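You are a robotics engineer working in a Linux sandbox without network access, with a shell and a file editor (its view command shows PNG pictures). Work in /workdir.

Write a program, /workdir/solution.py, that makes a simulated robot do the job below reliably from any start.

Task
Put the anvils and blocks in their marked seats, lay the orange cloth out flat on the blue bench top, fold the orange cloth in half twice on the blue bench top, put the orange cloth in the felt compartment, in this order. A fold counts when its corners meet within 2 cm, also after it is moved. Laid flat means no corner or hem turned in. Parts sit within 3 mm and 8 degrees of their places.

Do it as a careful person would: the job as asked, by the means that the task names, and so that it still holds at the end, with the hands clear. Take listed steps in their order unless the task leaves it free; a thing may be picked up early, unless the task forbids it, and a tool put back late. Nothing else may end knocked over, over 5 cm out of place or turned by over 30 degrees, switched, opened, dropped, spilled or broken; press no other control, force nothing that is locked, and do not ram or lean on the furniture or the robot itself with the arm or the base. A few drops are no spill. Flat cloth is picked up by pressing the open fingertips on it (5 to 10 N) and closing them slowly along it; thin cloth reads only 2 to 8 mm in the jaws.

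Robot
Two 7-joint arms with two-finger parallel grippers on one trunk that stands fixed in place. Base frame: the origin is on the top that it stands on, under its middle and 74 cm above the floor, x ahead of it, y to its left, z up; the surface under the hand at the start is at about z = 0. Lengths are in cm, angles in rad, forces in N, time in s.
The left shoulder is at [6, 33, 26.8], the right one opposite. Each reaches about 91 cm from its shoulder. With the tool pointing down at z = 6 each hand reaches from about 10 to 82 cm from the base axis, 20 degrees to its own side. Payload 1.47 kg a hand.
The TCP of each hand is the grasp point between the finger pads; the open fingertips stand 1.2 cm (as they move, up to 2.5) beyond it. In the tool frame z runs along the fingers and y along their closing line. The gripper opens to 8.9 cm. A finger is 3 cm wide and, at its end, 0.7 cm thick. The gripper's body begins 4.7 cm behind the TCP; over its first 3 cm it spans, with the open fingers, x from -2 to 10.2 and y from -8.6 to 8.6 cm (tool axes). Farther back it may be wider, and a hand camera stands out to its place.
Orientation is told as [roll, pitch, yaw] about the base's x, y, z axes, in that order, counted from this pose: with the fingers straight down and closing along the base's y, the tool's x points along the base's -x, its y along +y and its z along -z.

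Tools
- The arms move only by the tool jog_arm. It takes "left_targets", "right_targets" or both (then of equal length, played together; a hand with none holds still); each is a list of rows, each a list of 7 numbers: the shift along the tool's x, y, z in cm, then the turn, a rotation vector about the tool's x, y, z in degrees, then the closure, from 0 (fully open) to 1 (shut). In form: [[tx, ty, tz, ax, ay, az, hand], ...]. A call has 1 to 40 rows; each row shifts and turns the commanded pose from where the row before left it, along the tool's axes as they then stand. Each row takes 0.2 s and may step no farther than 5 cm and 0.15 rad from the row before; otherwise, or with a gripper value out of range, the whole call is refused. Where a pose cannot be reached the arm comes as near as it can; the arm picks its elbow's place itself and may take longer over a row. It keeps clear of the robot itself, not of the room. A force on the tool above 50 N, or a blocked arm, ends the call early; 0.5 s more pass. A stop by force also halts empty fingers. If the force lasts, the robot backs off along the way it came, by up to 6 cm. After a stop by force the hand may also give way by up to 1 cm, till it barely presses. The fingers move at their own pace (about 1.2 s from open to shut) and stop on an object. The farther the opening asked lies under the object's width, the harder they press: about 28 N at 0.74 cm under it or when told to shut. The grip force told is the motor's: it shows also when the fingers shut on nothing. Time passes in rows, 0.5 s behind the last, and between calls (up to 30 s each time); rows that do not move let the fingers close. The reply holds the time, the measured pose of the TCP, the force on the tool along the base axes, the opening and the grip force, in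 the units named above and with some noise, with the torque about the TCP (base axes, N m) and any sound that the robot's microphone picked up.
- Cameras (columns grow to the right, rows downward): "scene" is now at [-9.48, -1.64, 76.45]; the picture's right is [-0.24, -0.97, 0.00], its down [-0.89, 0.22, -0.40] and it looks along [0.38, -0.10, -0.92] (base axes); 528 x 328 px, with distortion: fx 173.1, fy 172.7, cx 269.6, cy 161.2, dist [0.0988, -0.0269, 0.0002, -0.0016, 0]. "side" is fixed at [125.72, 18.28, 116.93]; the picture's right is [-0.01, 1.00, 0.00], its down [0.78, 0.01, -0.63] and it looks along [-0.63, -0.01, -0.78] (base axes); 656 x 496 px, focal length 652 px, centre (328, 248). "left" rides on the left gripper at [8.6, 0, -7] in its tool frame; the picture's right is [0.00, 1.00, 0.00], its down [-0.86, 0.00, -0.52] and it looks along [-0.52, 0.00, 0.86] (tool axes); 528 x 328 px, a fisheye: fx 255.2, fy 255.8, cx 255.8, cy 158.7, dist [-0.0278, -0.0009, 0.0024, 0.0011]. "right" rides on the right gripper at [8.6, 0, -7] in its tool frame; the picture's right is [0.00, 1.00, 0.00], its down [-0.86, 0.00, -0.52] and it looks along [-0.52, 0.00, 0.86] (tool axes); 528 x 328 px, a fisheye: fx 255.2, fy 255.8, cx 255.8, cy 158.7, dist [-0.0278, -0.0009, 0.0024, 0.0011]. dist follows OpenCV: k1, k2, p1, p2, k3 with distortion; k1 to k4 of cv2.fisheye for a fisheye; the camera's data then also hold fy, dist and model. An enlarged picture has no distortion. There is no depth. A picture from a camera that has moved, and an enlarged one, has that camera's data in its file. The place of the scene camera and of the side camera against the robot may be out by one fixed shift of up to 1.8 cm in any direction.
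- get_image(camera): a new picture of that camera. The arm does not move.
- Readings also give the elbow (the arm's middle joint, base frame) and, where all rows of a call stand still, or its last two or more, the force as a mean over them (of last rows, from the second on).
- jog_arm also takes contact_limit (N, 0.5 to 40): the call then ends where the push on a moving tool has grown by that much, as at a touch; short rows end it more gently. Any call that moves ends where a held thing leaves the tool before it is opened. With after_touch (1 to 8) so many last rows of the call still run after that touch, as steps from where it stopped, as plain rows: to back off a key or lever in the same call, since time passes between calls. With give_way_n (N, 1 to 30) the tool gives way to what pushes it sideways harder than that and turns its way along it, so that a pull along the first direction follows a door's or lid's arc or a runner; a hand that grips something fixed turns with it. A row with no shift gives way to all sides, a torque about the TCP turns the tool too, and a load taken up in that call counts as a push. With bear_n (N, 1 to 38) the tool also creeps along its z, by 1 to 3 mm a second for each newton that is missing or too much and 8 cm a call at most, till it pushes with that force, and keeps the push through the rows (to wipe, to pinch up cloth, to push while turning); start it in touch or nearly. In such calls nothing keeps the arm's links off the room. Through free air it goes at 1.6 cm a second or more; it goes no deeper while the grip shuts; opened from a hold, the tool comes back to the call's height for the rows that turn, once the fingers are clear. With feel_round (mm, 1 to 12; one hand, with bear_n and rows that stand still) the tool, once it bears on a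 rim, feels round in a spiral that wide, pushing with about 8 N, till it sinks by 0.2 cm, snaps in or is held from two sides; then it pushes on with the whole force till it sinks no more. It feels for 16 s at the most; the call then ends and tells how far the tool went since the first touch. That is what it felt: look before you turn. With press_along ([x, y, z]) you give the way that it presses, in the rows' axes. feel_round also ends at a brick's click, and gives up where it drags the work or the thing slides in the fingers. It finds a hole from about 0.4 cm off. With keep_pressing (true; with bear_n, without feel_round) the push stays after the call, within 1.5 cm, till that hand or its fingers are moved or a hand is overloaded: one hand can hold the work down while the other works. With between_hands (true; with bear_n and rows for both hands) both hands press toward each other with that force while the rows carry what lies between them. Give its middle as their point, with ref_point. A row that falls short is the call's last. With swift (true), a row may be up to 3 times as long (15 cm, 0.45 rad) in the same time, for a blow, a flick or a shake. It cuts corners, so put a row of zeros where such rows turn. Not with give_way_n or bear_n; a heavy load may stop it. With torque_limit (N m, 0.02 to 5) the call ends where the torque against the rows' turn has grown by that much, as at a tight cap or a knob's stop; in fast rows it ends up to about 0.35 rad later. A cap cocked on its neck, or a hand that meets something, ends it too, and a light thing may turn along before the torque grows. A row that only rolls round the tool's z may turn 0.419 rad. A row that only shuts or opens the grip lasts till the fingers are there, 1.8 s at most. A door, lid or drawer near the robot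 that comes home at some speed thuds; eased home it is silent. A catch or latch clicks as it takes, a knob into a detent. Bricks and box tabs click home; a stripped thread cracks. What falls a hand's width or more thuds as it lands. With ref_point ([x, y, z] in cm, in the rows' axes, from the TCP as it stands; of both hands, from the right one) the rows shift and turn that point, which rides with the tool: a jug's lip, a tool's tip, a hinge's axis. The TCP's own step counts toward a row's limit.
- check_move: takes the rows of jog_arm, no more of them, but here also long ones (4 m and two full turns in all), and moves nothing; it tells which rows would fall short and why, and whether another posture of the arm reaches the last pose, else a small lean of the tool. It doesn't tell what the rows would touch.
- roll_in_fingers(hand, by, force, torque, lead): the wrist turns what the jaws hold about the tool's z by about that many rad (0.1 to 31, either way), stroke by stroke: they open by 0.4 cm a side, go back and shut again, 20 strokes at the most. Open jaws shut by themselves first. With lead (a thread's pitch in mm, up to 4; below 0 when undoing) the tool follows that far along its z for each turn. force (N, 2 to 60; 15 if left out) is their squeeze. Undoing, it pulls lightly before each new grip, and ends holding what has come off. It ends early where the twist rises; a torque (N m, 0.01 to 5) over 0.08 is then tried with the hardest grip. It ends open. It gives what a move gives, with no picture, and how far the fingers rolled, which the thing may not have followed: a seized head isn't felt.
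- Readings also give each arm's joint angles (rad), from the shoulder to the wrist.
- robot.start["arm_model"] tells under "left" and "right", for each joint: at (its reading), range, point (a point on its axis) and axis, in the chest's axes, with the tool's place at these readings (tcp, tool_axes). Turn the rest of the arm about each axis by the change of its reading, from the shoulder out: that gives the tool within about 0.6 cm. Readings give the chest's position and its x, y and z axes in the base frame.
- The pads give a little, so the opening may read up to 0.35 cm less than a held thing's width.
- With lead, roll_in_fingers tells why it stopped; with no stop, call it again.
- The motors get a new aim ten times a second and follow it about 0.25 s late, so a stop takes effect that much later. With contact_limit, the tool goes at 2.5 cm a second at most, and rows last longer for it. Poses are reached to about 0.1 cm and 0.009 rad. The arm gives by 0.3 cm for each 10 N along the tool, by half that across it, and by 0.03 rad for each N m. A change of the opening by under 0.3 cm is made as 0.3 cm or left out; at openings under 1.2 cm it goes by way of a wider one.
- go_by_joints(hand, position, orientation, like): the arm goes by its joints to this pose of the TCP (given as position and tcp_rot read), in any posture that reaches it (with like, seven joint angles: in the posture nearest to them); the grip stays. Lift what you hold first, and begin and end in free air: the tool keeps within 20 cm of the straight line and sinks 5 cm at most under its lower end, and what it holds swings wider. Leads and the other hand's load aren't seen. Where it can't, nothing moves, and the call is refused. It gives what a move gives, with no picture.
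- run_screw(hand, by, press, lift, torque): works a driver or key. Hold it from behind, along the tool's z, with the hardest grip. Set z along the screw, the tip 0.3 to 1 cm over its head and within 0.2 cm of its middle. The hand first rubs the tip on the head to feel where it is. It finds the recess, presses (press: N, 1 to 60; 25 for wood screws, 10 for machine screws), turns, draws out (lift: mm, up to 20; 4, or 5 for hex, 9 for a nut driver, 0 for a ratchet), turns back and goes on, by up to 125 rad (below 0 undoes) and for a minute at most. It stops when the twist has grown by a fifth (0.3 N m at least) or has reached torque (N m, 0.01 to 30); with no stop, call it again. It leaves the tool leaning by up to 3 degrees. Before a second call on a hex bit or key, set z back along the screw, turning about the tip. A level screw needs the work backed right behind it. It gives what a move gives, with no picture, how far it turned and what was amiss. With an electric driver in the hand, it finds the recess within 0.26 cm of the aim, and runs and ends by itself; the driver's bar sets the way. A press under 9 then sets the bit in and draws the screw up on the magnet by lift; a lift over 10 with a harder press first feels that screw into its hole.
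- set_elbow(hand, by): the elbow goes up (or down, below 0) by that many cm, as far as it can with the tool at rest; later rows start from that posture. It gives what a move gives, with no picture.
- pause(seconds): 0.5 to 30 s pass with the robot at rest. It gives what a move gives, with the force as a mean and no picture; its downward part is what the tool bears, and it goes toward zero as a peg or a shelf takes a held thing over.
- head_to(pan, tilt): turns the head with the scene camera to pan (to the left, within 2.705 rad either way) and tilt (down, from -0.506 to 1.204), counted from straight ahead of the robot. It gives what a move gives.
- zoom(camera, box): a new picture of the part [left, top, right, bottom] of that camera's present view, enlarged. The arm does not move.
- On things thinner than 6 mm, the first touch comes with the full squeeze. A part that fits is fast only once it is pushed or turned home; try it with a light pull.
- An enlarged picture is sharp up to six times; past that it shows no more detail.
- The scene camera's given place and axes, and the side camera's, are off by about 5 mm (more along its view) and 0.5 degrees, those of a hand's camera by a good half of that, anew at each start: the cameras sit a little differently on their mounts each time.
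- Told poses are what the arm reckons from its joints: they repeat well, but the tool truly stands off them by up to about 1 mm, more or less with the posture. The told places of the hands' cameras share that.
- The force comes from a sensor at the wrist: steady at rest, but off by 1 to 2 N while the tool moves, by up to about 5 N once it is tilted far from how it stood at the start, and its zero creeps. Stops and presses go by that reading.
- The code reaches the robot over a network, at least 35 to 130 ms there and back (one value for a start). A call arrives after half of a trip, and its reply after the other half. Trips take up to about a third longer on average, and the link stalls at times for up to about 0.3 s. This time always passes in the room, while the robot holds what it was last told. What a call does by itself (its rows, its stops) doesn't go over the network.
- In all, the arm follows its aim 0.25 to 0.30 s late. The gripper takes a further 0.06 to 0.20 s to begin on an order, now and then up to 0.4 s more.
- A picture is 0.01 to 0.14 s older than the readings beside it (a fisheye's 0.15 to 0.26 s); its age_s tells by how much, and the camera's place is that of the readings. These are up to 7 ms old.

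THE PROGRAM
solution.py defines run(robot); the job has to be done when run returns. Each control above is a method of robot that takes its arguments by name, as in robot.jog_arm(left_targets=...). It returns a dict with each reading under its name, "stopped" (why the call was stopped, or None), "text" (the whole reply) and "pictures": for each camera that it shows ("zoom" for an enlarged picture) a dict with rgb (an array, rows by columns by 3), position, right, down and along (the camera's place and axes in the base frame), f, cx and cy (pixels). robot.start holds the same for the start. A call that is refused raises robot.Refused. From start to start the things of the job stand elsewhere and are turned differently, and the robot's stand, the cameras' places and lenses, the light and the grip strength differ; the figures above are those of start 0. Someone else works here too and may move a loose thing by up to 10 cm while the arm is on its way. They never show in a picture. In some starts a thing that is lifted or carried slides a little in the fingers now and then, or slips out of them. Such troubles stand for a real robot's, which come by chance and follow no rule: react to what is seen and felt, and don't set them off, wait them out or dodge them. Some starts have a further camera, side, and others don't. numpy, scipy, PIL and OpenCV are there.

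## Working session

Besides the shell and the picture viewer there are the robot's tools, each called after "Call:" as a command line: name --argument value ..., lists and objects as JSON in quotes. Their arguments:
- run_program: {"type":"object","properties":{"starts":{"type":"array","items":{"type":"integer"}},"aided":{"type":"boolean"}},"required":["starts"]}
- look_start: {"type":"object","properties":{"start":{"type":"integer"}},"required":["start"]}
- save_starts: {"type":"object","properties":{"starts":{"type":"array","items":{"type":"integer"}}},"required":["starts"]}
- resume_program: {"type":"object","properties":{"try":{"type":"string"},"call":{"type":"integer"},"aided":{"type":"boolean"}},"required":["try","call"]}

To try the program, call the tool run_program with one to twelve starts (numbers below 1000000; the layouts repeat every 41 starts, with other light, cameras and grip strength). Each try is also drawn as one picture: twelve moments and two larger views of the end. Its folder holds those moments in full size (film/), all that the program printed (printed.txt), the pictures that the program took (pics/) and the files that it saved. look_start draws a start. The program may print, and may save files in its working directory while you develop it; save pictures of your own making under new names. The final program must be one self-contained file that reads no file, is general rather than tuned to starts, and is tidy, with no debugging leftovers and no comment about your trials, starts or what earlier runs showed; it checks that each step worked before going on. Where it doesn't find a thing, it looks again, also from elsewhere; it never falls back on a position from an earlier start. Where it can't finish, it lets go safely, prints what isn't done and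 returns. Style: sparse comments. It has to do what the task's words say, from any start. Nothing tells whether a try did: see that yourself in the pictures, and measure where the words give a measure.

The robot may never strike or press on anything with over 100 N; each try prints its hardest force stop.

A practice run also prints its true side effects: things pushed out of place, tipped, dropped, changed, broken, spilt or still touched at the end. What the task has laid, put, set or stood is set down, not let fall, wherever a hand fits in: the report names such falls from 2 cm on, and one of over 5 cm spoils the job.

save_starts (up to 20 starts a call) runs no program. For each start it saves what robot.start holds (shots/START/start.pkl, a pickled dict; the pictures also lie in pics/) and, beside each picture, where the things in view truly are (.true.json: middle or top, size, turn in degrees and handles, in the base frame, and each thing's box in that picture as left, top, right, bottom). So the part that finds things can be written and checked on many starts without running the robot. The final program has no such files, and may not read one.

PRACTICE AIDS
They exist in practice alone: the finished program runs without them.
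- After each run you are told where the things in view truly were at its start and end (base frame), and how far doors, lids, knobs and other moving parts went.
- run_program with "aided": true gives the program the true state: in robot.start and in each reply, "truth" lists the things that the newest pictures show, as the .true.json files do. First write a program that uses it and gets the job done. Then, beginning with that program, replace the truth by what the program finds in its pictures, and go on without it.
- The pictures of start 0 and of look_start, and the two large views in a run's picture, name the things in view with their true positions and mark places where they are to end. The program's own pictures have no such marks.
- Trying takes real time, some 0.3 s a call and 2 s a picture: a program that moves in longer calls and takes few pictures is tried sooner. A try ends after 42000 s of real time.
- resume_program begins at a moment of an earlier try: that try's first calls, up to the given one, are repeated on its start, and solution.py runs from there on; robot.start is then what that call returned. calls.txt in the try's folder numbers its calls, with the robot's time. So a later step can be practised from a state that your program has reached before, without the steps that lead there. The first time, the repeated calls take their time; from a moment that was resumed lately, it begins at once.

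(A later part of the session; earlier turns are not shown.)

```bash
cd /workdir; cat src/cloth.py
```

```text
CLOTH_SIDE = 30.7
LAYER = 0.11
FINGER_IN = 1.7
ON_HEM, BESIDE_HEM = 0.9, -0.35
V = dict(edge=True, two=False, gape=6.5)


def cloth_mask(view, site):
    """The cloth's pixels; against the wood of the case only its full colour tells it apart."""
    tones, pixels = colours(view.rgb), pixel_grid(view.size)[::2, ::2]
    ground = view.on_level(pixels, 0)
    felt = np.all([np.abs(site.case.inv()(view.on_level(pixels, z)) - FELT)[..., :2] < FELT_HALF - 0.3 for z in (FELT[2], CASE_TOP)], (0, 3))
    wood, near = (mask.repeat(2, 0).repeat(2, 1) for mask in
                  (hidden(CASE.placed(site.case), view.pose.p, ground, 0.8) & ~felt, site.bench.depth(ground) > -60))
    plain = is_orange(view.rgb) & near & ~wood
    hue, saturation, value = np.median(tones[:, plain], 1) if plain.sum() > 3000 else (27, 0.72, 0.9)
    full = (np.abs(tones[0] - hue) < 5) & (tones[1] > 0.86 * saturation) & (tones[2] > 0.6 * value) & near
    return ndimage.binary_opening(plain | ndimage.binary_opening(full, np.ones((7, 7))), iterations=2)


class Outline:
    """The cloth's outline on the bench, anticlockwise in even steps; its marks are where it bends."""

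    STEP = 0.25

    def __init__(self, view, pixels, z):
        points = view.on_level(pixels, z) * [1, 1, 0]
        if cv2.contourArea(np.float32(points[:, :2]), True) < 0:
            points = points[::-1]
        points = ndimage.gaussian_filter1d(points, 1.5, 0, mode="wrap")
        way = np.cumsum(norm(points - np.roll(points, 1, 0)))
        steps = np.arange(0, way[-1], self.STEP)
        self.points = np.array([np.interp(steps, way, c, period=way[-1]) for c in points.T]).T
        self.view, self.z = view, z
        self.area, self.middle = area(self.points), (self.points.min(0) + self.points.max(0)) / 2
        ahead, behind = np.roll(self.points, -8, 0) - self.points, self.points - np.roll(self.points, 8, 0)
        bend = wrap(heading(ahead.T) - heading(behind.T))
        self.marks = np.flatnonzero((bend == ndimage.maximum_filter1d(bend, 21, mode="wrap")) & (bend > 0.3))
        self.corners = max(combinations(self.marks, 4), key=lambda four: area(self.at(four)), default=(0, 1, 2, 3))
        self.sides = list(zip(self.corners, np.roll(self.corners, -1)))

    def at(self, marks):
        return self.points[np.asarray(marks) % len(self.points)]

    def depth(self, point):
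        return cv2.pointPolygonTest(np.float32(self.points[:, :2]), (float(point[0]), float(point[1])), True)

    def edges(self, mark, near=3, far=20):
        """The directions in which the outline leaves a mark, ahead and behind."""
        return unit(self.at([mark + far, mark - far]) - self.at([mark + near, mark - near]))

    def angle(self, mark, near=3, far=20):
        ahead, behind = self.edges(mark, near, far)
        return (heading(behind) - heading(ahead)) % (2 * np.pi)

    def shading(self, mark):
        """How unevenly the cloth is lit just inside a mark."""
        patch = self.at(mark) + (pixel_grid([30, 30]) * 0.1 + 0.6) @ self.edges(mark, 1, 14) + UP * self.z
        tone = np.log(blur(sample(self.view.rgb, self.view.project(patch)).mean(-1), 1.5) + 5)
        return np.hypot(*np.gradient(tone, 0.1)).mean()

    def neatness(self, mark):
        """The log odds that a mark is one of the cloth's own corners, lying flat."""
        bluntness = max(self.angle(mark, 0, 5) - 1.85, 0)
        return 1.8 - 3.8 * bluntness - 2 * abs(self.angle(mark, 2, 12) - np.pi / 2) - 4 * self.shading(mark)

    def length(self, first, last):
        return norm(self.at(last) - self.at(first))

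    def facing(self, first, last):
        return unit(np.cross(self.at(last) - self.at(first), UP))

    def stretch(self, first, last):
        return self.at(first + np.arange((last - first) % len(self.points) + 1))

    def waviness(self, first, last):
        return np.abs((self.stretch(first, last) - self.at(first)) @ self.facing(first, last)).max()

    def is_rectangle(self, long, short, tolerance):
        lengths = sorted(self.length(*side) for side in self.sides)
        return (np.abs(np.subtract(lengths, [short, short, long, long])).max() < tolerance
                and max(self.waviness(*side) for side in self.sides) < tolerance)

    def is_flat(self):
        return (self.is_rectangle(CLOTH_SIDE, CLOTH_SIDE, 1.3) and self.area > 0.955 * CLOTH_SIDE ** 2
                and max(self.angle(mark, 0, 8) for mark in self.corners) < 1.95)


def upright_reach(height):
    return np.sqrt(62.5 ** 2 - height ** 2) + 7.4


def lean_to_reach(shoulder, tips, stretch=0.0):
    """How far, and which way, the fingers must lean outward to get to a place."""
    out = at_height(tips - shoulder, 0)
    return unit(out) * max(norm(out) - upright_reach(tips[2]) - stretch, 0) / 26


def hands_apart(tools, shoulders):
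    balls, radii = np.array([[0, 0, -11], [0, 0, -22], [8, 0, -10]]), np.array([5.5, 5.0, 2.9])
    gaps = norm(tools["left"](balls)[:, None] - tools["right"](balls)) - radii - radii[:, None]
    forearms = [norm((np.linspace(tools[h].p, shoulders[h], 30) - tools[OTHER[h]](balls[1]))[:, :2]).min() for h in HANDS]
    return gaps.min() > 0.5 and min(forearms) > 10.5


def glide(waypoints, pace=3.4):
    """Stations along the waypoints, smoothed over the time of one swing of the hanging cloth."""
    way = np.r_[0, np.cumsum(norm(np.diff(waypoints, axis=0) * [1, 1, 1, 28, 3]) + 1e-6)]
    steps = np.clip(np.arange(-2, way[-1] // pace + 5) * way[-1] / (way[-1] // pace + 1), 0, way[-1])
    return np.array([np.convolve(np.interp(steps, way, c), np.ones(4) / 4, "valid") for c in np.transpose(waypoints)]).T


class Hold:
    """One pinch, or two side by side, that move as one.

    A pinch is given by its mouth, where the inner finger stands, and the way from there to the outer finger.
    A station is the mouths' middle, the heading of that way, and how much each hand is still turned to its own.
    """

    def __init__(self, rig, pinches, cameras, gape, sweep=1, step=0.0):
        self.rig, self.hands, self.gape, self.sweep, self.step = rig, list(pinches), gape, sweep, step
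        self.depth = gape + ON_HEM
        middle, outward = np.mean(list(pinches.values()), 0)
        line = pinches["left"][0] - middle if len(pinches) == 2 else np.cross(UP, outward)
        self.side = np.sign(np.cross(outward, line)[2])
        self.span, self.ground = 2 * norm(pinches["left"][0] - middle), middle[2]
        self.station = np.array([*middle, heading(line) - self.side * np.pi / 2, 1])
        self.yaws = {h: -camera * self.side * np.pi / 2 for h, camera in zip(pinches, cameras)}
        self.skews = {h: wrap(heading(way) - self.station[3]) for h, (_, way) in pinches.items()}
        self.rise, self.descent, self.idle, self.neat, self.trusts = [], [], {}, False, {}

    def at(self, point, z, outward=None):
        spin = 0 if outward is None else wrap(heading(outward) - self.station[3])
        return np.array([*at_height(point, z), self.station[3] + spin, 0])

    def mouth(self, hand, station):
        return station[:3] + level(station[3] + self.side * np.pi / 2) * SIDE[hand] * self.span / 2

    def tools(self, station):
        tools = {}
        for h in self.hands:
            tips, yaw = self.mouth(h, station), station[3] + station[4] * self.skews[h] + self.yaws[h]
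            tools[h] = tips_at(tips, tool_axes(yaw, lean_to_reach(self.rig.shoulder[h], tips)))
        return tools

    def jaws(self, hand, width):
        """The tool at the present station with both fingertips down; for reach it may only lean sideways."""
        facing = self.station[3] + self.station[4] * self.skews[hand]
        mouth, outward, sideways = self.mouth(hand, self.station), level(facing), level(facing + np.pi / 2)
        need = max((lean_to_reach(self.rig.shoulder[hand], mouth + outward * by, 0.7) for by in (0, self.sweep * self.gape / 2)), key=norm)
        roll = np.clip(need @ need / (need @ sideways + 1e-9), -0.6, 0.6)
        axes = tool_axes(facing + self.yaws[hand], sideways * roll - outward * self.step / (self.gape + 0.7))
        return tips_at(mouth + outward * self.sweep * width / 2 + UP * (1.4 * abs(roll) + self.step / 2), axes, width)

    def hang(self, top):
        shares = [[0, 0, 0.1, 0, 0], [0.1, 0.1, 0.35, 0.1, 0.3], [0.75, 0.75, 1, 0.9, 1], [1] * 5]
        self.rise = list(self.station + (top - self.station) * shares)
        return self

    def lay(self, end, forward, drop, travel):
        """Plan to hang the cloth up, drop long, and to draw it out over travel to the end."""
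        steep = min(drop - 6, travel - 11)
        self.descent = [self.at(end - forward * left, z, forward) for left, z in ((steep + 4, steep + 3), (3, 3), (0, 2.5))]
        return self.hang(self.at(end - forward * travel, drop + 4.5, forward))

    def feasible(self, obstacles):
        rig, stations = self.rig, glide([self.station, *self.rise, *self.descent], 6)
        path = [{h: self.jaws(h, self.gape) for h in self.hands}] + [self.tools(s) for s in stations]
        for h, tool in path[0].items():
            twists = np.unwrap([rig.wrist_turn(h, tools[h]) for tools in path])
            leans = [norm(tool_lean(tools[h].R)) for tools in path]
            nearest = min(norm((tools[h].p - rig.shoulder[h])[:2]) for tools in path)
            if np.abs(twists).max() > (2.8 if self.span > 16 else 2.97) or leans[0] > 0.36 or max(leans) > 0.7 or nearest < 25.5:
                debug("no", h, np.abs(twists).max(), leans[0], max(leans), nearest)
                return False
            if gap(obstacles, tool(gripper_points(self.gape)) + UP * 0.8) < 0.5:
                debug("no", h, "gap")
                return False
        return len(self.hands) == 1 or all(hands_apart(tools, rig.shoulder) for tools in path)


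class ClothWork:
    """Looking at the cloth, pinching it, carrying it and setting it down."""

    def __init__(self, site):
        self.site, self.rig = site, site.rig
        self.along, self.across = site.case.R[:, 0], site.case.R[:, 1]
        self.obstacles = CASE.placed(site.case) + ROBOT_FEET
        shoulder = site.case.inv()(self.rig.shoulder["right"])
        self.middle = site.case([max(shoulder[0] + 55.5, 17) + CLOTH_SIDE / 2, shoulder[1] + 7, 0])
        self.brink = -21 - np.median(site.bench.depth([self.place(along, -21) for along in range(-30, -10, 4)]))
        self.last_seen, self.missed = self.place(6, -5), []
        debug("brink", self.brink, site.case.inv()(self.middle))

    def place(self, along, across):
        return self.middle + along * self.along + across * self.across

    def way(self, degrees):
        return level(heading(self.along) + np.radians(degrees))

    def look_from_above(self, middle, radius):
        rig, height = self.rig, min(1.6 * radius + 6, 45)
        out = at_height(middle + (0.3 * height - 6.5) * self.across - rig.shoulder["left"], 0)
        over = at_height(rig.shoulder["left"] + unit(out) * np.clip(norm(out), 22, upright_reach(height)), height)
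        aside = self.site.case([-8 if norm(middle - self.site.case.p) < 16 else 4, -19, 21])
        goals = {"left": Pose(over, tool_axes(heading(-self.across))), "right": Pose(aside, tool_axes(heading(self.way(225))))}
        if not rig.move({h: rig.route(h, goal, 10) for h, goal in goals.items()}, FULL_OPEN, step=4.8, swing=0.14, rest=2):
            for hand in HANDS[::-1]:
                rig.travel(hand, goals[hand])
        return rig.close_up("left", at_height(middle, 0), radius)

    def look(self, radius=25, z=0.2):
        """The cloth's whole outline, looked for first where it was left."""
        spots = [self.last_seen, self.place(12, -8), self.site.case(FELT), self.place(5, 18), self.place(28, 5)]
        for _ in range(8):
            if not spots:
                break
            view = self.look_from_above(spots.pop(0), radius)
            found = blobs(cloth_mask(view, self.site))
            outline = found and Outline(view, found[0], z)
            if outline and outline.area > 40:
                debug("look", dict(keep=1, view=view, outline=outline.points, case=self.site.case, z=z), outline.area, np.array([(outline.length(*s), outline.waviness(*s), outline.angle(s[0], 0, 8)) for s in outline.sides]).T.round(1).tolist(), cloth_truth(self))
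                self.last_seen = outline.middle
                if in_sight(view, outline.points + UP * z, 4).mean() > 0.995:
                    return outline
                spots.insert(0, outline.middle)
            radius = 29
        raise Trouble("the cloth was not found")

    def first_feasible(self, holds):
        for hold in holds:
            if sum(norm(hold.station[:3] - place) < 1.5 for place in self.missed) < 2 and hold.feasible(self.obstacles):
                return hold

    def touch_down(self, hold, width, routes):
        """Follow the routes down until the fingertips just bear."""
        rig = self.rig
        hold.idle = {h: rig.force(h)[2] for h in hold.hands}
        if not rig.move(routes, width, step=4.8, swing=0.14, rest=2):
            raise Trouble("the fingers did not get down to the bench")
        for _ in range(3):
            light = [h for h in hold.hands if rig.force(h)[2] - hold.idle[h] < 1]
            if light:
                rig.stroke({h: [UP * -0.18] * 3 for h in light}, [width] * 3)
        debug("down", {h: (rig.force(h), np.array(rig.state[h + "_wrist_torque"]) @ rig.pose(h).R) for h in hold.hands}, list(hold.idle.values()))

    def knead(self, hold, widths, force, shifts=None):
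        """Work the jaws under a steady push while each inner fingertip keeps its place, but for the shifts."""
        rig, ways = self.rig, {}
        for h in hold.hands:
            start = hold.jaws(h, rig.opening[h]).p + UP * 0.05 * (force + hold.idle[h] - rig.force(h)[2])
            ways[h] = np.array([hold.jaws(h, width).p - start for width in widths]) + (shifts[h] if shifts else 0)
        rig.stroke(ways, list(widths))

    def pinch(self, hold, least=1.1):
        """Press the open fingertips on the cloth and close them along it, so that it rises between them in a ridge."""
        rig, tools = self.rig, {h: hold.jaws(h, hold.gape) for h in hold.hands}
        self.missed.append(hold.station[:3].copy())
        self.touch_down(hold, hold.gape, {h: rig.route(h, tool.shifted(UP * 3), 11) + [tool.shifted(UP * z) for z in (1.6, 0.8, 0.3, -0.08)]
                                          for h, tool in tools.items()})
        self.knead(hold, np.r_[np.linspace(hold.gape, 0, int(2 * hold.gape) + 1), 0, 0], 9)
        debug("closed", [(rig.width(h), rig.force(h)[2]) for h in tools])
        rig.stroke(dict.fromkeys(tools, np.outer([0.4, 1.0, 1.7], UP)), [0] * 3)
        hold.station[2] += 1.2
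        debug("pinched", [rig.width(h) for h in tools], [round(float(norm(tool_lean(t.R))), 2) for t in tools.values()])
        if min(rig.width(h) for h in tools) < least * LAYER:
            self.land(hold, 0)
            self.unpinch(hold, hold.gape)
< truncated lines 271-370 >
... def on_bench(self, hold):
        forward, overhang = -hold.side * self.across, max(hold.span + 2 * FINGER_IN - CLOTH_SIDE, 0)
        drop = np.hypot(CLOTH_SIDE - hold.depth, CLOTH_SIDE - hold.span)
        return hold.lay(self.place(overhang / 2, 1) + 14 * forward, forward, drop, 35)

    def rough_holds(self, outline):
        """Two-handed holds on a cloth that is still doubled, those first that are most likely on one hem."""
        trust, edges = {m: self.trust(outline, m) for m in outline.marks}, []
        for a, b in product(outline.marks, repeat=2):
            length, way = outline.length(a, b), len(outline.stretch(a, b)) * outline.STEP
            if 17 < length < CLOTH_SIDE + 2.5 and way < min(1.5 * length, CLOTH_SIDE + 9) and max(trust[a], trust[b]) > 0.4:
                whole = np.exp(-((CLOTH_SIDE - length) / 7) ** 2 - outline.waviness(a, b) / 3)
                if len(self.held) < 2 or any(norm(outline.at([a, b]) - place).min() > 7 for place, _ in self.held):
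                    edges.append((trust[a] + trust[b] + max(trust[a], trust[b]) + 1.2 * whole, a, b))
        for merit, a, b in sorted(edges, reverse=True):
            if merit > max(edges)[0] - 0.9:
                for hold in self.edge_holds(outline, a, b, 4.0):
                    hold.neat = min(outline.neatness(a), outline.neatness(b)) > 0.3 and outline.length(a, b) > CLOTH_SIDE - 2
                    edge = hold.neat and hold.side < 0 and V["edge"]
                    debug("note", hold, "R" + "-+"[int(hold.side < 0)] + "e" * int(edge), merit, hold.trusts, self.site.case.inv()(outline.at([a, b]))[:, :2].ravel(), hold.span, max(edges)[0])
                    yield self.ironed(hold) if edge else self.on_bench(hold)

    def ironed(self, hold):
        outward = -hold.side * self.across
        return self.over_brink(hold, outward, CLOTH_SIDE - hold.depth, [hold.at(self.place(0, v), z, outward) for v, z in ((5, 4), (12, 2.5))])

    def hem_holds(self, outline, tries):
        """Holds on a hem of a cloth that lies nearly open. Taking the hem next to the case turns it a quarter round each time."""
        options = []
        for side in outline.sides:
            neatness = min(outline.neatness(side[0]), outline.neatness(side[1]), 1)
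            merit = neatness - 0.6 * max(abs(outline.length(*side) - CLOTH_SIDE) - 1, 0) - 0.8 * outline.facing(*side) @ self.along
            for hold in self.edge_holds(outline, *side, 3.5):
                hold.neat = True
                options.append((max(merit, -1) - 0.3 * hold.side * tries + 0.01 * merit, hold))
        for merit, hold in sorted(options, key=lambda option: -option[0]):
            if hold.side < 0 and (V["edge"] or tries > 1):
                debug("note", hold, "He", merit, np.degrees(hold.station[3] - heading(self.along)), hold.span)
                yield self.ironed(hold)
            debug("note", hold, "H" + "-+"[int(hold.side < 0)], merit, np.degrees(hold.station[3] - heading(self.along)), hold.span)
            yield self.on_bench(hold)

    def tighten(self, hold):
        """Draw the hands apart until the cloth is taut between them or a whole hem long."""
        rig, full = self.rig, CLOTH_SIDE - 2 * FINGER_IN
        if len(hold.hands) == 2 and hold.span < full - 1:
            hold.span = full
            taut = not self.follow(hold, [hold.station], contact_limit=3.5)
            tips = [rig.pose(h)([0, 0, tip_reach(0)]) for h in HANDS]
            hold.span = norm(tips[0] - tips[1]) - 0.5 * taut
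            debug("tightened", taut, hold.span, {h: (rig.force(h), rig.width(h)) for h in HANDS})

    def lay_out(self, hold):
        debug("ACT", *hold.note)
        self.pinch(hold)
        self.trail, self.held = None, []
        single = max(self.rig.width(h) for h in hold.hands) < 2.5 * LAYER
        self.carry(hold, hold.rise[:-1])
        self.tighten(hold)
        self.carry(hold, hold.rise[-1:] + hold.descent)
        if hold.neat and single:
            self.land(hold)
            self.unpinch(hold, hold.gape + 1.2)
        else:
            self.follow(hold, glide([hold.station, hold.at(hold.station[:3] - 0.6 * level(hold.station[3]), 1.3)]))
            self.let_go()
        self.trail = unit(at_height(hold.rise[-1] - hold.station, 0))
        self.held = [(hold.mouth(h, hold.station) - 3 * self.trail, trust) for h, trust in hold.trusts.items()]
        self.last_seen = hold.station[:3] + (12 if len(hold.hands) == 1 else 9) * self.trail

    def spread(self, usable):
        """Lay the cloth out until it is flat and usable gives a hold on it."""
        doubled, opened = 0, 0
        for _ in range(30):
            outline = self.look()
            hold = outline.is_flat() and usable(outline)
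            if hold:
                return hold
            if outline.area > 0.78 * CLOTH_SIDE ** 2:
                opened += 1
                hold = opened <= 7 and self.first_feasible(self.hem_holds(outline, opened))
            elif outline.area > 0.31 * CLOTH_SIDE ** 2 or self.held:
                doubled += 1
                hold = doubled <= 5 and self.first_feasible(self.rough_holds(outline))
            if not hold:
                doubled, opened, hold = 0, 0, self.first_feasible(self.single_holds(outline))
            if not hold:
                raise Trouble("the cloth is out of reach")
            try:
                self.lay_out(hold)
            except Trouble as trouble:
                debug("TROUBLE", str(trouble))
                self.let_go()
        raise Trouble("the cloth would not lie flat")


class Folding(Spreading):
    """Spreads the cloth, folds it twice and lays it on the felt."""

    TRAIN = 24.1

    def first_holds(self, outline):
        outward = -self.across
        side = max(outline.sides, key=lambda side: outline.facing(*side) @ self.way(-80))
        half, hem = outline.length(*side) / 2 + 0.2 - FINGER_IN, self.place(0.5, -5)
        hold = Hold(self.rig, {h: self.side_pinch(outline, side, SIDE[h] * half, 3.5 + ON_HEM) for h in HANDS}, (1, 1), 3.5)
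        if V["edge"]:
            yield self.over_brink(hold, outward, CLOTH_SIDE - hold.depth, [self.turning_point(hold, hem, outward)])
        yield self.doubling(hold, hem, outward)

    def turning_point(self, hold, hem, outward):
        return hold.at(hem - outward * (self.TRAIN - hold.depth), 12, outward)

    def doubling(self, hold, hem, outward):
        """Plan to hang the cloth up and to draw it backward until its free end lies at hem."""
        hold.descent = [hold.at(hem - outward * 9, 12, outward), self.turning_point(hold, hem, outward)]
        return hold.hang(hold.at(hem + outward * 9, CLOTH_SIDE + 3.7 - hold.depth, outward))

    def side_pinch(self, outline, side, offset, depth):
        """A pinch across one side of the outline, offset along it from its middle."""
        outward, points = outline.facing(*side), outline.stretch(*side)
        spot = outline.at(side).mean(0) + np.cross(UP, outward) * offset
        near = points[np.argsort(norm(np.cross(points - spot, outward)))[:10]]
        return spot + outward * (((near - spot) @ outward).max() - depth), outward

    def second_holds(self, outline, gape, shift):
        """Take the strip across its middle, so that its halves hang together, and lay them down as one."""
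        near, far = (max(outline.sides, key=lambda side: outline.facing(*side) @ way) for way in (-self.along, self.along))
        pinches = {}
        for h in HANDS[:1 + V["two"]]:
            ends = [self.side_pinch(outline, side, sense * SIDE[h] * 6.05 * V["two"], 0) for side, sense in ((near, -1), (far, 1))]
            outward = unit(ends[0][1] - ends[1][1])
            pinches[h] = (ends[0][0] + ends[1][0]) / 2 + outward * shift, outward
        hold = Hold(self.rig, pinches, (1, -1), gape, sweep=0)
        bend = [hold.at(self.place(-7, -5) + 7 * self.way(a), 1.5, self.way(a + 90)) for a in range(0, 91, 15)]
        self.over_brink(hold, self.across, (CLOTH_SIDE - gape) / 2, bend + [hold.at(self.place(-11, 2), 0.9, -self.along)])
        yield hold

    def free_corner(self, hand, guess, outward, sideways):
        """Where a corner of the cloth's free end lies, and how much of it is cut off."""
        view = self.rig.close_up(hand, guess, 7)
        points = view.on_level(np.argwhere(cloth_mask(view, self.site))[::3, ::-1], 0.2)
        points = points[~hidden(self.obstacles + view.fingers, view.pose.p, points, 0.3)] - guess
        a, b = (points[(np.abs(points) < 6).all(1)] @ np.transpose([outward, sideways])).T
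        if len(a) < 200:
            return guess, np.inf
        ahead = np.percentile(a, 99.9)
        aside = np.percentile(b[a > ahead - 3], 99.8)
        cut = ahead + aside - np.percentile(a + b, 99.98)
        debug("corner", dict(keep=1, view=view), hand, self.site.case.inv()(guess + ahead * outward + aside * sideways), ahead, aside, cut, cloth_truth(self))
        return guess + ahead * outward + aside * sideways, cut

    def free_end(self, hold, distance):
        """The two corners that lie about that far before the pinches, or None if they are not lying straight."""
        outward, corners = level(hold.station[3]), {}
        for h in HANDS:
            sideways = np.cross(UP, outward) * hold.side * SIDE[h]
            guess = at_height(hold.mouth(h, hold.station), 0) + outward * distance + sideways * FINGER_IN
            corners[h], cut = self.free_corner(h, guess, outward, sideways)
            if cut > 1.3 or norm(corners[h] - guess) > 4:
                return None
        return corners if abs(norm(corners["left"] - corners["right"]) - hold.span - 2 * FINGER_IN) < 1.6 else None

    def double_over(self, hold, short, height):
        """Lay the free half down backward, then bring the held end forward over it, but for the last bit."""
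        self.trail, self.held = None, []
        for way_up in (hold.rise, hold.rise[-2:], hold.rise[-2:]):
            self.carry(hold, way_up + hold.descent, rest=3)
            corners = self.free_end(hold, self.TRAIN - hold.depth)
            if corners:
                break
            debug("ACT", "re")
        else:
            self.follow(hold, glide([hold.station, hold.at(hold.station[:3] - 6 * level(hold.station[3]), 1.3)]))
            raise Trouble("the cloth's free end would not lie straight")
        hem, outward = sum(corners.values()) / 2, unit(np.cross(corners["left"] - corners["right"], UP)) * hold.side
        left = hold.depth + short
        self.carry(hold, [hold.at(hem - outward * by, z, outward) for by, z in ((left + 7, 11), (left + 1.5, 4.5), (left, height))], 2.2)
        self.trail, self.last_seen = outward, hem - outward * CLOTH_SIDE / 4

    def first_fold(self, hold):
        debug("ACT", "f1")
        self.pinch(hold)
        self.double_over(hold, -1.4, 2.0)
        self.land(hold)
        self.unpinch(hold, hold.gape + 0.2)
        return self.checked(self.look(20, 0.3), CLOTH_SIDE)

    def checked(self, outline, length):
        debug("FOLDED", fold_error(length))
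        if not outline.is_rectangle(length, CLOTH_SIDE / 2, 1.9):
            raise Trouble("the cloth's layers do not lie evenly")
        return outline

    def pinch_layers(self, outline, holds, layers, length):
        """Pinch all layers at an edge, from beside it; both fingertips must bear, so the slant is varied."""
        for inset, step in ((BESIDE_HEM, 0.9), (BESIDE_HEM, 0.6)):
            self.missed = []
            hold = self.first_feasible(holds(outline, inset, step * LAYER * 4))
            if not hold:
                raise Trouble("the folded cloth is out of reach")
            try:
                self.pinch(hold, layers)
                return hold
            except Trouble as trouble:
                debug("TROUBLE", str(trouble))
            outline = self.checked(self.look(length / 2 + 5, outline.z), length)
        raise Trouble("the fingers did not catch all layers of the cloth")

    def drop_ridge(self, hold):
        """Open so that the pinched ridge falls forward."""
        way = [level(hold.station[3]) * a + UP * z for a, z in ((0.01, 0), (0.2, 0), (0.8, 0), (1.6, 0), (2.4, 0.1), (3.2, 0.4), (4, 1.4), (4.3, 4))]
        self.rig.stroke(dict.fromkeys(hold.hands, way), [4.5] * len(way))

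    def second_fold(self, outline):
        debug("ACT", "f2")
        hold = self.first_feasible(self.second_holds(outline, V["gape"], 0))
        self.pinch(hold, 2.3)
        debug("hand", dict(keep=1, view=self.rig.picture("left")), self.site.case.inv()(hold.station[:3]), cloth_truth(self))
        self.carry(hold, hold.rise[:-1])
        self.carry(hold, hold.rise[-1:] + hold.descent[:4], 2.8)
        self.carry(hold, hold.descent[4:])
        self.drop_ridge(hold)
        self.trail = -level(hold.station[3])
        self.last_seen = hold.station[:3] + 5 * self.trail
        return self.checked(self.look(14, 0.5), CLOTH_SIDE / 2)

    def spine_holds(self, outline, inset, step):
        """Take the packet by its closed edge, turn that toward the case and draw it over the wall onto the felt."""
        side = min(outline.sides, key=lambda side: outline.facing(*side) @ self.trail)
        felt, middle = self.site.case(FELT), outline.at(outline.corners).mean(0)
        for camera in (1, -1):
            hold = Hold(self.rig, {"left": self.side_pinch(outline, side, 0, 3.8 + inset)}, [camera], 3.8, step=step)
            lead, spin = norm(hold.station[:3] - middle), wrap(heading(-self.along) - hold.station[3])
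            for s in np.linspace(0, 1, 7):
                outward = level(hold.station[3] + spin * s)
                hold.rise.append(hold.at(middle + (felt + 25 * self.along - middle) * s + outward * lead, 1.2, outward))
            hold.descent = [hold.at(felt + self.along * by, z, -self.along) for by, z in ((15, 8), (2, 7.5), (-lead - 1.5, FELT[2] + 0.8))]
            yield hold

    def stow(self, outline):
        debug("ACT", "st")
        hold = self.pinch_layers(outline, self.spine_holds, 4, CLOTH_SIDE / 2)
        self.trail = None
        self.carry(hold, hold.rise, 3)
        self.carry(hold, hold.descent, 2)
        self.let_go()
        self.last_seen = self.site.case(FELT)
        outline = self.checked(self.look(14, FELT[2] + 0.5), CLOTH_SIDE / 2)
        debug("STOWED", np.abs(self.site.case.inv()(outline.points) - FELT).max(0), fold_error(15))
        if np.any(np.abs(self.site.case.inv()(outline.points) - FELT)[:, :2] > FELT_HALF + 0.3):
            raise Trouble("the cloth is not inside the felt compartment")

    def run(self):
        for _ in range(6):
            hold = self.spread(lambda outline: self.first_feasible(self.first_holds(outline)))
            try:
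                return self.stow(self.second_fold(self.first_fold(hold)))
            except Trouble as trouble:
                debug("TROUBLE", str(trouble))
                self.let_go()
        raise Trouble("the cloth could not be folded and put away")
```

```bash
cd /workdir; sed -n 268,372p src/cloth.py; cat src/devhooks.py src/exp7.py src/known.py src/run_cloth.py src/run_res.py
```

```text
        if min(rig.width(h) for h in tools) < least * LAYER:
            self.land(hold, 0)
            self.unpinch(hold, hold.gape)
            raise Trouble("the fingers did not catch the cloth")
        self.missed = []

    def unpinch(self, hold, width):
        """Open under a push, which draws the pinched ridge flat again."""
        lifts = np.outer([0] * 9 + [0.6, 2, 4], UP)
        self.knead(hold, np.r_[0, np.linspace(1.2, width, 6), [width] * 5], 5, dict.fromkeys(hold.hands, lifts))

    def holds(self, hand):
        return self.rig.opening[hand] == 0 and self.rig.width(hand) > 0.6 * LAYER

    def follow(self, hold, stations, **options):
        path = [hold.tools(s) for s in stations]
        arrived = self.rig.move({h: [tools[h] for tools in path] for h in hold.hands}, step=4.9, swing=0.145, **options)
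        hold.station = stations[-1 if arrived else np.argmin([norm(tools["left"].p - self.rig.pose("left").p) for tools in path])]
        return arrived

    def carry(self, hold, waypoints, pace=3.4, **options):
        if not self.follow(hold, glide([hold.station, *waypoints], pace), **options) or not all(map(self.holds, hold.hands)):
            debug("lost", hold.station, [self.rig.width(h) for h in hold.hands])
            self.put_down(hold)
            raise Trouble("the cloth did not stay in the fingers")
        debug("peek", self, hold.station[:3], [self.rig.width(h) for h in hold.hands])

    def put_down(self, hold):
        """Lower what is still held onto the free part of the bench."""
        if any(map(self.holds, hold.hands)):
            spot = hold.station[:3] if hold.station[2] < 13 else self.place(0, 10)
            self.follow(hold, glide([hold.station, hold.at(spot, min(hold.station[2], 8)), hold.at(spot, 1.5)]))
        self.last_seen = hold.station[:3]

    def land(self, hold, back=0.6):
        """Set the pinches down a little backward, so that the edge before them lies outward."""
        way = UP * (hold.station[2] - hold.ground) + back * level(hold.station[3])
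        hold.station = hold.station - np.r_[way, 0, 0]
        self.touch_down(hold, 0, {h: [hold.jaws(h, 0).shifted(way * s - UP * 0.03) for s in (0.75, 0.45, 0.2, 0)] for h in hold.hands})

    def let_go(self):
        hands = [h for h in HANDS if self.rig.opening[h] == 0]
        if hands:
            self.rig.stroke(dict.fromkeys(hands, np.outer([0.02, 0.04, 0.06, 0.08, 0.1, 0.12, 1, 3], UP)), [6.0] * 8)


class Spreading(ClothWork):
    """Opens the cloth out by hanging it up and drawing it out on the bench, again and again."""

    def __init__(self, site):
        super().__init__(site)
        self.trail, self.held = None, []

    def trust(self, outline, mark):
        """How likely a mark is at one of the cloth's own corners; the one that hung lowest always is."""
        odds = outline.neatness(mark) - 0.5
        if self.trail is not None:
            odds += 2.5 * np.exp(((outline.at(mark) - outline.points) @ self.trail).min() / 4)
        former = [0.75 * trust for place, trust in self.held if mark == min(outline.marks, key=lambda m: norm(outline.at(m) - place))]
        return max([1 / (1 + np.exp(-odds))] + former)

    def single_holds(self, outline):
        """Pinches for the left hand: at the corners that look best, else anywhere on the cloth."""
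        spots = []
        for trust, mark in sorted(((self.trust(outline, m), m) for m in outline.marks), reverse=True):
            inward = unit(outline.edges(mark).sum(0))
            spots.append((trust, outline.at(mark) + inward * 5.8, -inward))
        inner = [p for p in Plan(outline.middle, 15, 2.5).points.reshape(-1, 3) if outline.depth(p) > 2]
        for point in sorted(inner, key=outline.depth, reverse=True):
            spots += [(0, at_height(point, z), way) for z in (0, FELT[2]) for way in (self.along, self.across)]
        for (trust, mouth, outward), camera in product(spots, (1, -1)):
            if outline.depth(mouth) > 1:
                hold = Hold(self.rig, {"left": (mouth, outward)}, [camera], 4.3)
                hold.trusts = {"left": trust}
                debug("note", hold, "D", trust, self.site.case.inv()(mouth))
                yield hold.lay(self.place(15, 16), self.way(48), 36, 43)

    def corner_pinch(self, outline, mark, leaving, chord, sense, depth):
        """The pinch next to a mark on the edge that leaves it."""
        along = level(heading(chord) + np.clip(wrap(heading(leaving) - heading(chord)), -0.6, 0.6))
        inward = np.cross(UP, along) * sense
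        for shift in np.arange(FINGER_IN - 0.2, 7, 0.5):
            mouth = outline.at(mark) + along * shift + inward * depth
            if outline.depth(mouth) > 0.4:
                break
        return mouth, -inward

    def edge_holds(self, outline, first, last, gape):
        """The ways to take the outline's stretch between two marks by its ends."""
        chord = outline.at(last) - outline.at(first)
        pinches = [self.corner_pinch(outline, first, outline.edges(first)[0], chord, 1, gape + ON_HEM),
                   self.corner_pinch(outline, last, outline.edges(last)[1], -chord, -1, gape + ON_HEM)]
        for order, cameras in product((1, -1), ((1, 1), (-1, 1), (1, -1))):
            hold = Hold(self.rig, dict(zip(HANDS, pinches[::order])), cameras, gape)
            hold.trusts = {h: self.trust(outline, mark) for h, mark in zip(HANDS, (first, last)[::order])}
            yield hold

    def over_brink(self, hold, outward, drop, end):
        """Plan to hang the cloth beside the bench and to draw it up over the edge, which wipes its lower hem straight."""
        hold.descent = [hold.at(self.place(0, self.brink + by), z, outward) for by, z in ((-5, drop), (-5, drop - 8), (4, 0.7 * drop - 5))] + end
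        return hold.hang(hold.at(self.place(0, self.brink - 2), drop + 4, outward))

    def on_bench(self, hold):
        forward, overhang = -hold.side * self.across, max(hold.span + 2 * FINGER_IN - CLOTH_SIDE, 0)
        drop = np.hypot(CLOTH_SIDE - hold.depth, CLOTH_SIDE - hold.span)


import pickle, time, traceback
np.set_printoptions(precision=2, suppress=True, linewidth=250)
DEV = dict(t0=time.time(), n=0, rig=None, limit=1500, log=open("log.txt", "w"))
TN = {'flat anvil': 'flat anvil', 'vee anvil': 'vee anvil', 'steel block': 'steel hardness block', 'brass block': 'brass hardness block'}


def plain(x):
    if isinstance(x, View):
        return dict(kind="view", rgb=x.rgb, told=plain(x.told), pose=plain(x.pose), f=x.f, centre=x.centre, lens=x.lens,
                    fingers=[(s.half, plain(s.pose), s.round) for s in x.fingers])
    if isinstance(x, Pose):
        return dict(kind="pose", p=x.p, R=x.R)
    if isinstance(x, dict):
        return {k: plain(v) for k, v in x.items()}
    if isinstance(x, (list, tuple)):
        return [plain(v) for v in x]
    return x


def truth(name):
    for t in DEV["rig"].state.get("truth") or []:
        if t["name"] == TN.get(name, name):
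            return t


def keep(tag, **items):
    DEV["n"] += 1
    rig = DEV["rig"]
    items.update(truth=rig.state.get("truth"), tools={h: rig.pose(h) for h in HANDS})
    pickle.dump(plain(items), open(f"d{DEV['n']:03d}_{tag.replace(' ', '_')}.pkl", "wb"))
    return f"#{DEV['n']}"


def debug(tag, *a):
    if tag == "note":
        a[0].note = a[1:]
        return
    if tag == "found":
        job, views = a
        a = [keep(tag, views=views, parts=job.parts, case=job.site.case)]
        a += [(n[:3], job.site.case.inv()(p.p), round(np.degrees(tilt_of(p.R)))) for n, p in job.parts.items()]
    elif tag == "peek":
        a = [keep(tag, view=peek(a[0], a[1])), *a[2:], cloth_truth(a[0])]
    elif len(a) == 5 and isinstance(a[1], View):
        name, view, before, after, agreement = a
        t = truth(name)
        a = [keep(tag, name=name, view=view, before=before, after=after), name, "shift", after.p - before.p,
             "turn", np.degrees(rotvec(after.R @ before.R.T)), agreement]
        if t and tag != "seat row":
            a += ["seen-true", after.p - t["centre"], "tilt", np.degrees(tilt_of(after.R)), t["tilt"], "yaw", t["yaw"]]
    elif a and isinstance(a[0], dict) and a[0].pop("keep", 0):
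        a = [keep(tag, **a[0]), *a[1:]]
    sim = DEV["rig"].state.get("time", 0) if DEV["rig"] else 0
    text = " ".join(f"{x:.2f}" if isinstance(x, float) else str(x) for x in a).replace("array", "").replace("\n", " | ")
    print(f"[{sim:.0f} {time.time() - DEV['t0']:.0f}] {tag}: {text}", file=DEV["log"], flush=True)
    if time.time() - DEV["t0"] > DEV["limit"]:
        DEV["limit"] = 1e9
        raise OutOfTime()


class OutOfTime(BaseException):
    pass


def start_number(robot):
    return {(36.9, 28.0, 36.0): 0, (38.7, 25.4, 28.2): 1, (41.9, 19.7, 29.9): 2, (44.3, 29.9, 25.5): 3, (35.0, 30.2, 35.0): 4, (42.1, 32.0, 29.1): 5, (32.9, 21.2, 36.1): 6, (42.1, 33.0, 25.8): 7, (38.8, 25.3, 30.4): 8, (47.7, 39.8, 27.7): 9, (37.1, 27.6, 36.2): 10, (39.1, 24.6, 32.8): 11, (39.8, 23.7, 29.6): 12, (37.8, 26.8, 30.9): 13, (50.3, 32.8, 28.1): 14, (44.3, 29.8, 31.8): 15, (39.1, 24.7, 28.7): 16, (37.3, 27.4, 30.6): 17, (37.9, 26.5, 32.2): 18, (42.1, 32.8, 27.7): 19, (51.4, 42.1, 31.3): 20, (43.1, 35.1, 28.6): 21, (42.6, 18.0, 28.6): 22, (39.9, 33.6, 29.7): 23, (41.9, 27.6, 28.2): 24, (39.2, 30.9, 27.6): 25, (36.4, 28.4, 31.4): 26, (41.1, 34.0, 28.0): 27, (49.8, 37.1, 35.6): 28, (50.0, 35.0, 30.5): 29}.get(tuple(round(float(x), 1) for x in robot.start["left_position"]), -1)


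def cloth_truth(job):
    t = truth("orange cloth")
    return t and (np.round(job.site.case.inv()(t["own_corners"]), 1).tolist(), t["top_z"], t.get("lies_open"))


def fold_error(length):
    t = truth("orange cloth")
    if not t:
        return None
    c = np.array(t["own_corners"])
    d = norm(c[:, None] - c)
    return "ERR", round(float(d.max() if length < 20 else min(max(d[0, 1], d[2, 3]), max(d[0, 3], d[1, 2]))), 2)


def peek(job, point):
    rig = job.rig
    camera = "side" if "side" in rig.robot.start["pictures"] else "scene"
    wide = View(rig.robot.start["pictures"][camera])
    point = at_height(point, point[2] * 0.55)
    half = wide.f[0] * 21 / norm(point - wide.pose.p)
    m = np.clip(wide.project(point), half, wide.size - 1 - half)
    reply = rig.note(rig.robot.zoom(camera=camera, box=np.round([*(m - half), *(m + half)]).astype(int).tolist()))
    return View(reply["pictures"]["zoom"])


def run(robot):
    rig = DEV["rig"] = Rig(robot)
    DEV["limit"] = 1200
    robot.start["pictures"]["side"] = robot.get_image(camera="side")["pictures"]["side"]
    try:
        job = Folding(known_site(rig))
        job.last_seen = job.site.case([32, 2, 0])
        job.stow(job.second_fold(job.look(20, 0.3)))
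    except (Exception, OutOfTime):
        debug("CRASH", traceback.format_exc()[-900:])


def known_site(rig):
    site = Site.__new__(Site)
    site.rig, site.case = rig, Pose([27.66, -1.33, 0], turn(UP * np.radians(45.23)))
    rig.mount["left"] = Pose([-0.05, 0.02, -0.25], turn(np.radians([0.05, -0.08, -0.02])))
    b = site.bench = Bench.__new__(Bench)
    b.plan = Plan(site.case.p, 85, .5)
    q = site.case.inv()(b.plan.points)
    b.map = clearance((abs(q[..., 0] - 15.1) < 60) & (abs(q[..., 1] - 9.1) < 35.5), .5)
    return site




def run(robot):
    rig = DEV["rig"] = Rig(robot)
    DEV["limit"] = 3900
    n = start_number(robot)
    V["edge"] = n % 4 != 3
    debug("variant", n, V)
    try:
        site = Site(rig)
        seating = Seating(site)
        if n < 3:
            try:
                seating.run()
            except Trouble as trouble:
                debug("PARTS FAILED", str(trouble))
        Folding(site).run()
        debug("ACT", "DONE")
    except (Exception, OutOfTime):
        debug("CRASH", traceback.format_exc()[-700:])


def known_site(rig):
    site = Site.__new__(Site)
    site.rig, site.case = rig, Pose([27.66, -1.33, 0], turn(UP * np.radians(45.23)))
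    rig.mount["left"] = Pose([-0.05, 0.02, -0.25], turn(np.radians([0.05, -0.08, -0.02])))
    b = site.bench = Bench.__new__(Bench)
    b.plan = Plan(site.case.p, 85, .5)
    q = site.case.inv()(b.plan.points)
    b.map = clearance((abs(q[..., 0] - 15.1) < 60) & (abs(q[..., 1] - 9.1) < 35.5), .5)
    return site


def run(robot):
    rig = DEV["rig"] = Rig(robot)
    DEV["limit"] = 1500
    robot.start["pictures"]["side"] = robot.get_image(camera="side")["pictures"]["side"]
    try:
        job = Folding(known_site(rig))
        job.last_seen = job.site.case([32, -3, 0])
        outline = job.look()
        debug("flat", outline.is_flat())
        job.stow(job.second_fold(job.first_fold(job.first_feasible(job.first_holds(outline)))))
    except (Exception, OutOfTime):
        debug("CRASH", traceback.format_exc()[-900:])
```

Call:
resume_program --try "014_start7" --call 62 --aided true

```text
start 7: the program ran to its end; ended at 221 s after 24 calls; force stops 0; side effects: none; picture: runs/016_start7/film.png
truly, at the start (base frame, cm): flat anvil middle [51.6, -9.6, 1.8], turned 12.0 degrees; vee anvil middle [39.2, -20.1, 3.4], turned -50.0 degrees; steel hardness block middle [33.4, -21.4, 2.1], turned 45.0 degrees; brass hardness block middle [44.7, -12.7, 2.1], turned -130.0 degrees; orange cloth middle [65.9, 21.5, 2.2], its own corners [[58.5, 21.8, 0.7], [69.7, 29.6, 2.3], [66.0, 25.4, 5.8], [64.1, 7.4, 0.1]], 26% lying open; blue bench top top [31.8, 15.6, 0.0], turned 45.0 degrees; felt compartment top [25.6, 0.5, 1.8], turned 45.0 degrees; anvil case middle [27.6, -1.5, 2.7], turned 45.0 degrees; anvil case work board middle [30.0, -3.9, 1.7], turned 45.0 degrees
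truly, at the end (base frame, cm): flat anvil middle [51.6, -9.6, 1.8], turned 12.0 degrees; vee anvil middle [39.2, -20.1, 3.4], turned -50.0 degrees; steel hardness block middle [33.4, -21.4, 2.1], turned 45.0 degrees; brass hardness block middle [44.7, -12.7, 2.1], turned -130.0 degrees; orange cloth middle [44.2, 18.0, 0.5], its own corners [[54.8, 17.1, 0.3], [51.4, 18.9, 0.1], [54.7, 17.8, 0.1], [55.5, 18.1, 0.2]], 25% lying open; blue bench top top [31.8, 15.6, 0.0], turned 45.0 degrees; felt compartment top [25.6, 0.5, 1.8], turned 45.0 degrees; anvil case middle [27.6, -1.5, 2.7], turned 45.0 degrees; anvil case work board middle [30.0, -3.9, 1.7], turned 45.0 degrees
```

```bash
cd /workdir; cat runs/016_start7/log.txt | cut -c1-420; cat helds.py | head -30
```

```text
[154 40] brink: -26.63982 [33.11  0.07  0.  ]
[158 53] jog: {'left': ([45.44, 26.13, 38.01]), 'right': ([ 43.92, -11.72,  21.02])}  
[158 57] look: #1 490.08 [[15.4, 30.8, 15.4, 31.4], [0.2, 0.2, 0.4, 0.3], [1.7, 1.7, 1.7, 1.7]] ([[47.5, -5.3, 0.2], [16.9, -5.7, 0.2], [16.4, -6.8, 0.1], [47.8, -5.8, 0.1]], 1.9, 0.5)
[158 57] ACT: f2
[166 86] jog: {'left': ([49.07, 22.66,  2.19])}  
[166 86] down: {'left': (([-0.1, -0.8,  3.9]), ([-0.02, -0.06,  0.  ]))} [np.float64(0.0)]
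[172 175] jog: {'left': ([49.24, 22.58,  2.64])}  
[172 175] closed: [(0.4, np.float64(8.6))]
[173 194] jog: {'left': ([48.96, 22.67,  3.86])}  
[173 194] pinched: [0.4] [0.0]
[173 197] hand: #2 [32.16  1.78  1.2 ] ([[44.2, -5.3, 0.2], [21.1, -7.0, 0.2], [20.6, -7.9, 0.1], [44.5, -5.9, 0.1]], 5.5, 0.39)
[178 264] jog: {'left': ([65.64,  7.28, 18.66])}  
[178 267] peek: #3 [0.4] ([[26.5, -27.1, 5.4], [27.6, -18.7, 4.5], [25.8, -20.3, 4.0], [26.4, -24.3, 3.6]], 19.1, 0.11)
[183 343] jog: {'left': ([54.47, 18.65,  4.  ])}  
[183 345] peek: #4 [0.4] ([[25.5, -17.3, 0.2], [29.0, -15.3, 0.1], [25.9, -16.5, 0.1], [25.7, -17.5, 0.2]], 5.0, 0.22)
[187 414] jog: {'left': ([41.79, 15.89,  3.38])}  
[187 417] peek: #5 [0.36] ([[34.3, -5.7, 0.2], [32.3, -2.1, 0.1], [33.6, -5.3, 0.1], [34.5, -5.5, 0.2]], 4.5, 0.22)
[190 458] jog: {'left': ([38.78, 12.9 ,  7.31])}  
[196 475] jog: {'left': ([43.95, 20.76, 28.47]), 'right': ([ 44.  , -11.95,  21.  ])}  
[196 477] look: #6 233.16 [[14.1, 16.2, 14.9, 13.8], [1.5, 0.9, 0.2, 0.6], [2.4, 2.1, 1.8, 1.7]] ([[32.4, -5.1, 0.3], [31.0, -1.7, 0.1], [32.7, -4.7, 0.1], [33.7, -4.8, 0.2]], 4.1, 0.24)
[196 477] FOLDED: ('ERR', 4.11)
[196 477] ACT: st
[205 509] jog: {'left': ([39.45, 13.66,  2.57])}  
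[205 509] down: {'left': (([-1. ,  1.2,  4.7]), ([-0.07, -0.07,  0.04]))} [np.float64(-0.4)]
[208 554] jog: {'left': ([41.05, 14.72,  2.63])}  
[208 554] closed: [(0.63, np.float64(8.5))]
[209 581] jog: {'left': ([40.9 , 14.9 ,  4.07])}  
[209 581] pinched: [0.32] [0.09]
[211 617] jog: {'left': ([41.05, 14.84,  2.75])}  
[211 617] down: {'left': (([-0.6, -0.1,  5.4]), ([ 0.  , -0.1 , -0.01]))} [np.float64(-0.4)]
[214 666] jog: {'left': ([39.48, 13.75,  6.56])}  
[214 666] TROUBLE: the fingers did not catch the cloth
[221 691] jog: {'left': ([43.45, 19.46, 26.27]), 'right': ([ 43.98, -12.04,  21.08])}  
[221 694] look: #7 235.20 [[14.2, 13.9, 15.1, 15.7], [1.9, 0.8, 0.2, 1.1], [1.9, 1.8, 1.8, 1.7]] ([[32.2, -6.3, 0.3], [31.1, -2.6, 0.1], [32.6, -5.7, 0.1], [33.4, -6.1, 0.2]], 3.0, 0.25)
[221 694] FOLDED: ('ERR', 4.18)
[221 694] CRASH: Traceback (most recent call last): |   File "solution.py", line 1988, in run |     job.stow(job.second_fold(job.look(20, 0.3))) |     ~~~~~~~~^^^^^^^^^^^^^^^^^^^^^^^^^^^^^^^^^^^^ |   File "solution.py", line 1853, in stow |     hold = self.pinch_layers(outline, self.spine_holds, 4, CLOTH_SIDE / 2) |   File "solution.py", line 1817, in pinch_layers |     outline = self.checked(self.look(length / 2 + 5
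"""helds.py run cols size s:n,n,n ..."""
from dev import *
import cv2
run,cols,size=map(int,sys.argv[1:4]); ims=[]
for a in sys.argv[4:]:
    s,ns=a.split(':')
    for n in ns.split(','):
        f=glob.glob(f'runs/{run:03d}_start{s}/d{int(n):03d}_*.pkl')
        im=cv2.resize(pickle.load(open(f[0],'rb'))['view']['rgb'][...,::-1],(size,size),interpolation=cv2.INTER_AREA) if f else np.zeros((size,size,3),np.uint8)
        cv2.putText(im,f'{s}#{n}',(2,12),0,.45,(0,255,255),1); ims.append(im)
ims+=[np.zeros_like(ims[0])]*(-len(ims)%cols)
cv2.imwrite('pics/m.png',np.vstack([np.hstack(ims[i:i+cols]) for i in range(0,len(ims),cols)]))
```

```bash
cd /workdir; python helds.py 16 4 400 7:1,2,3,4,5,6,7
```

```text
(no output)
```

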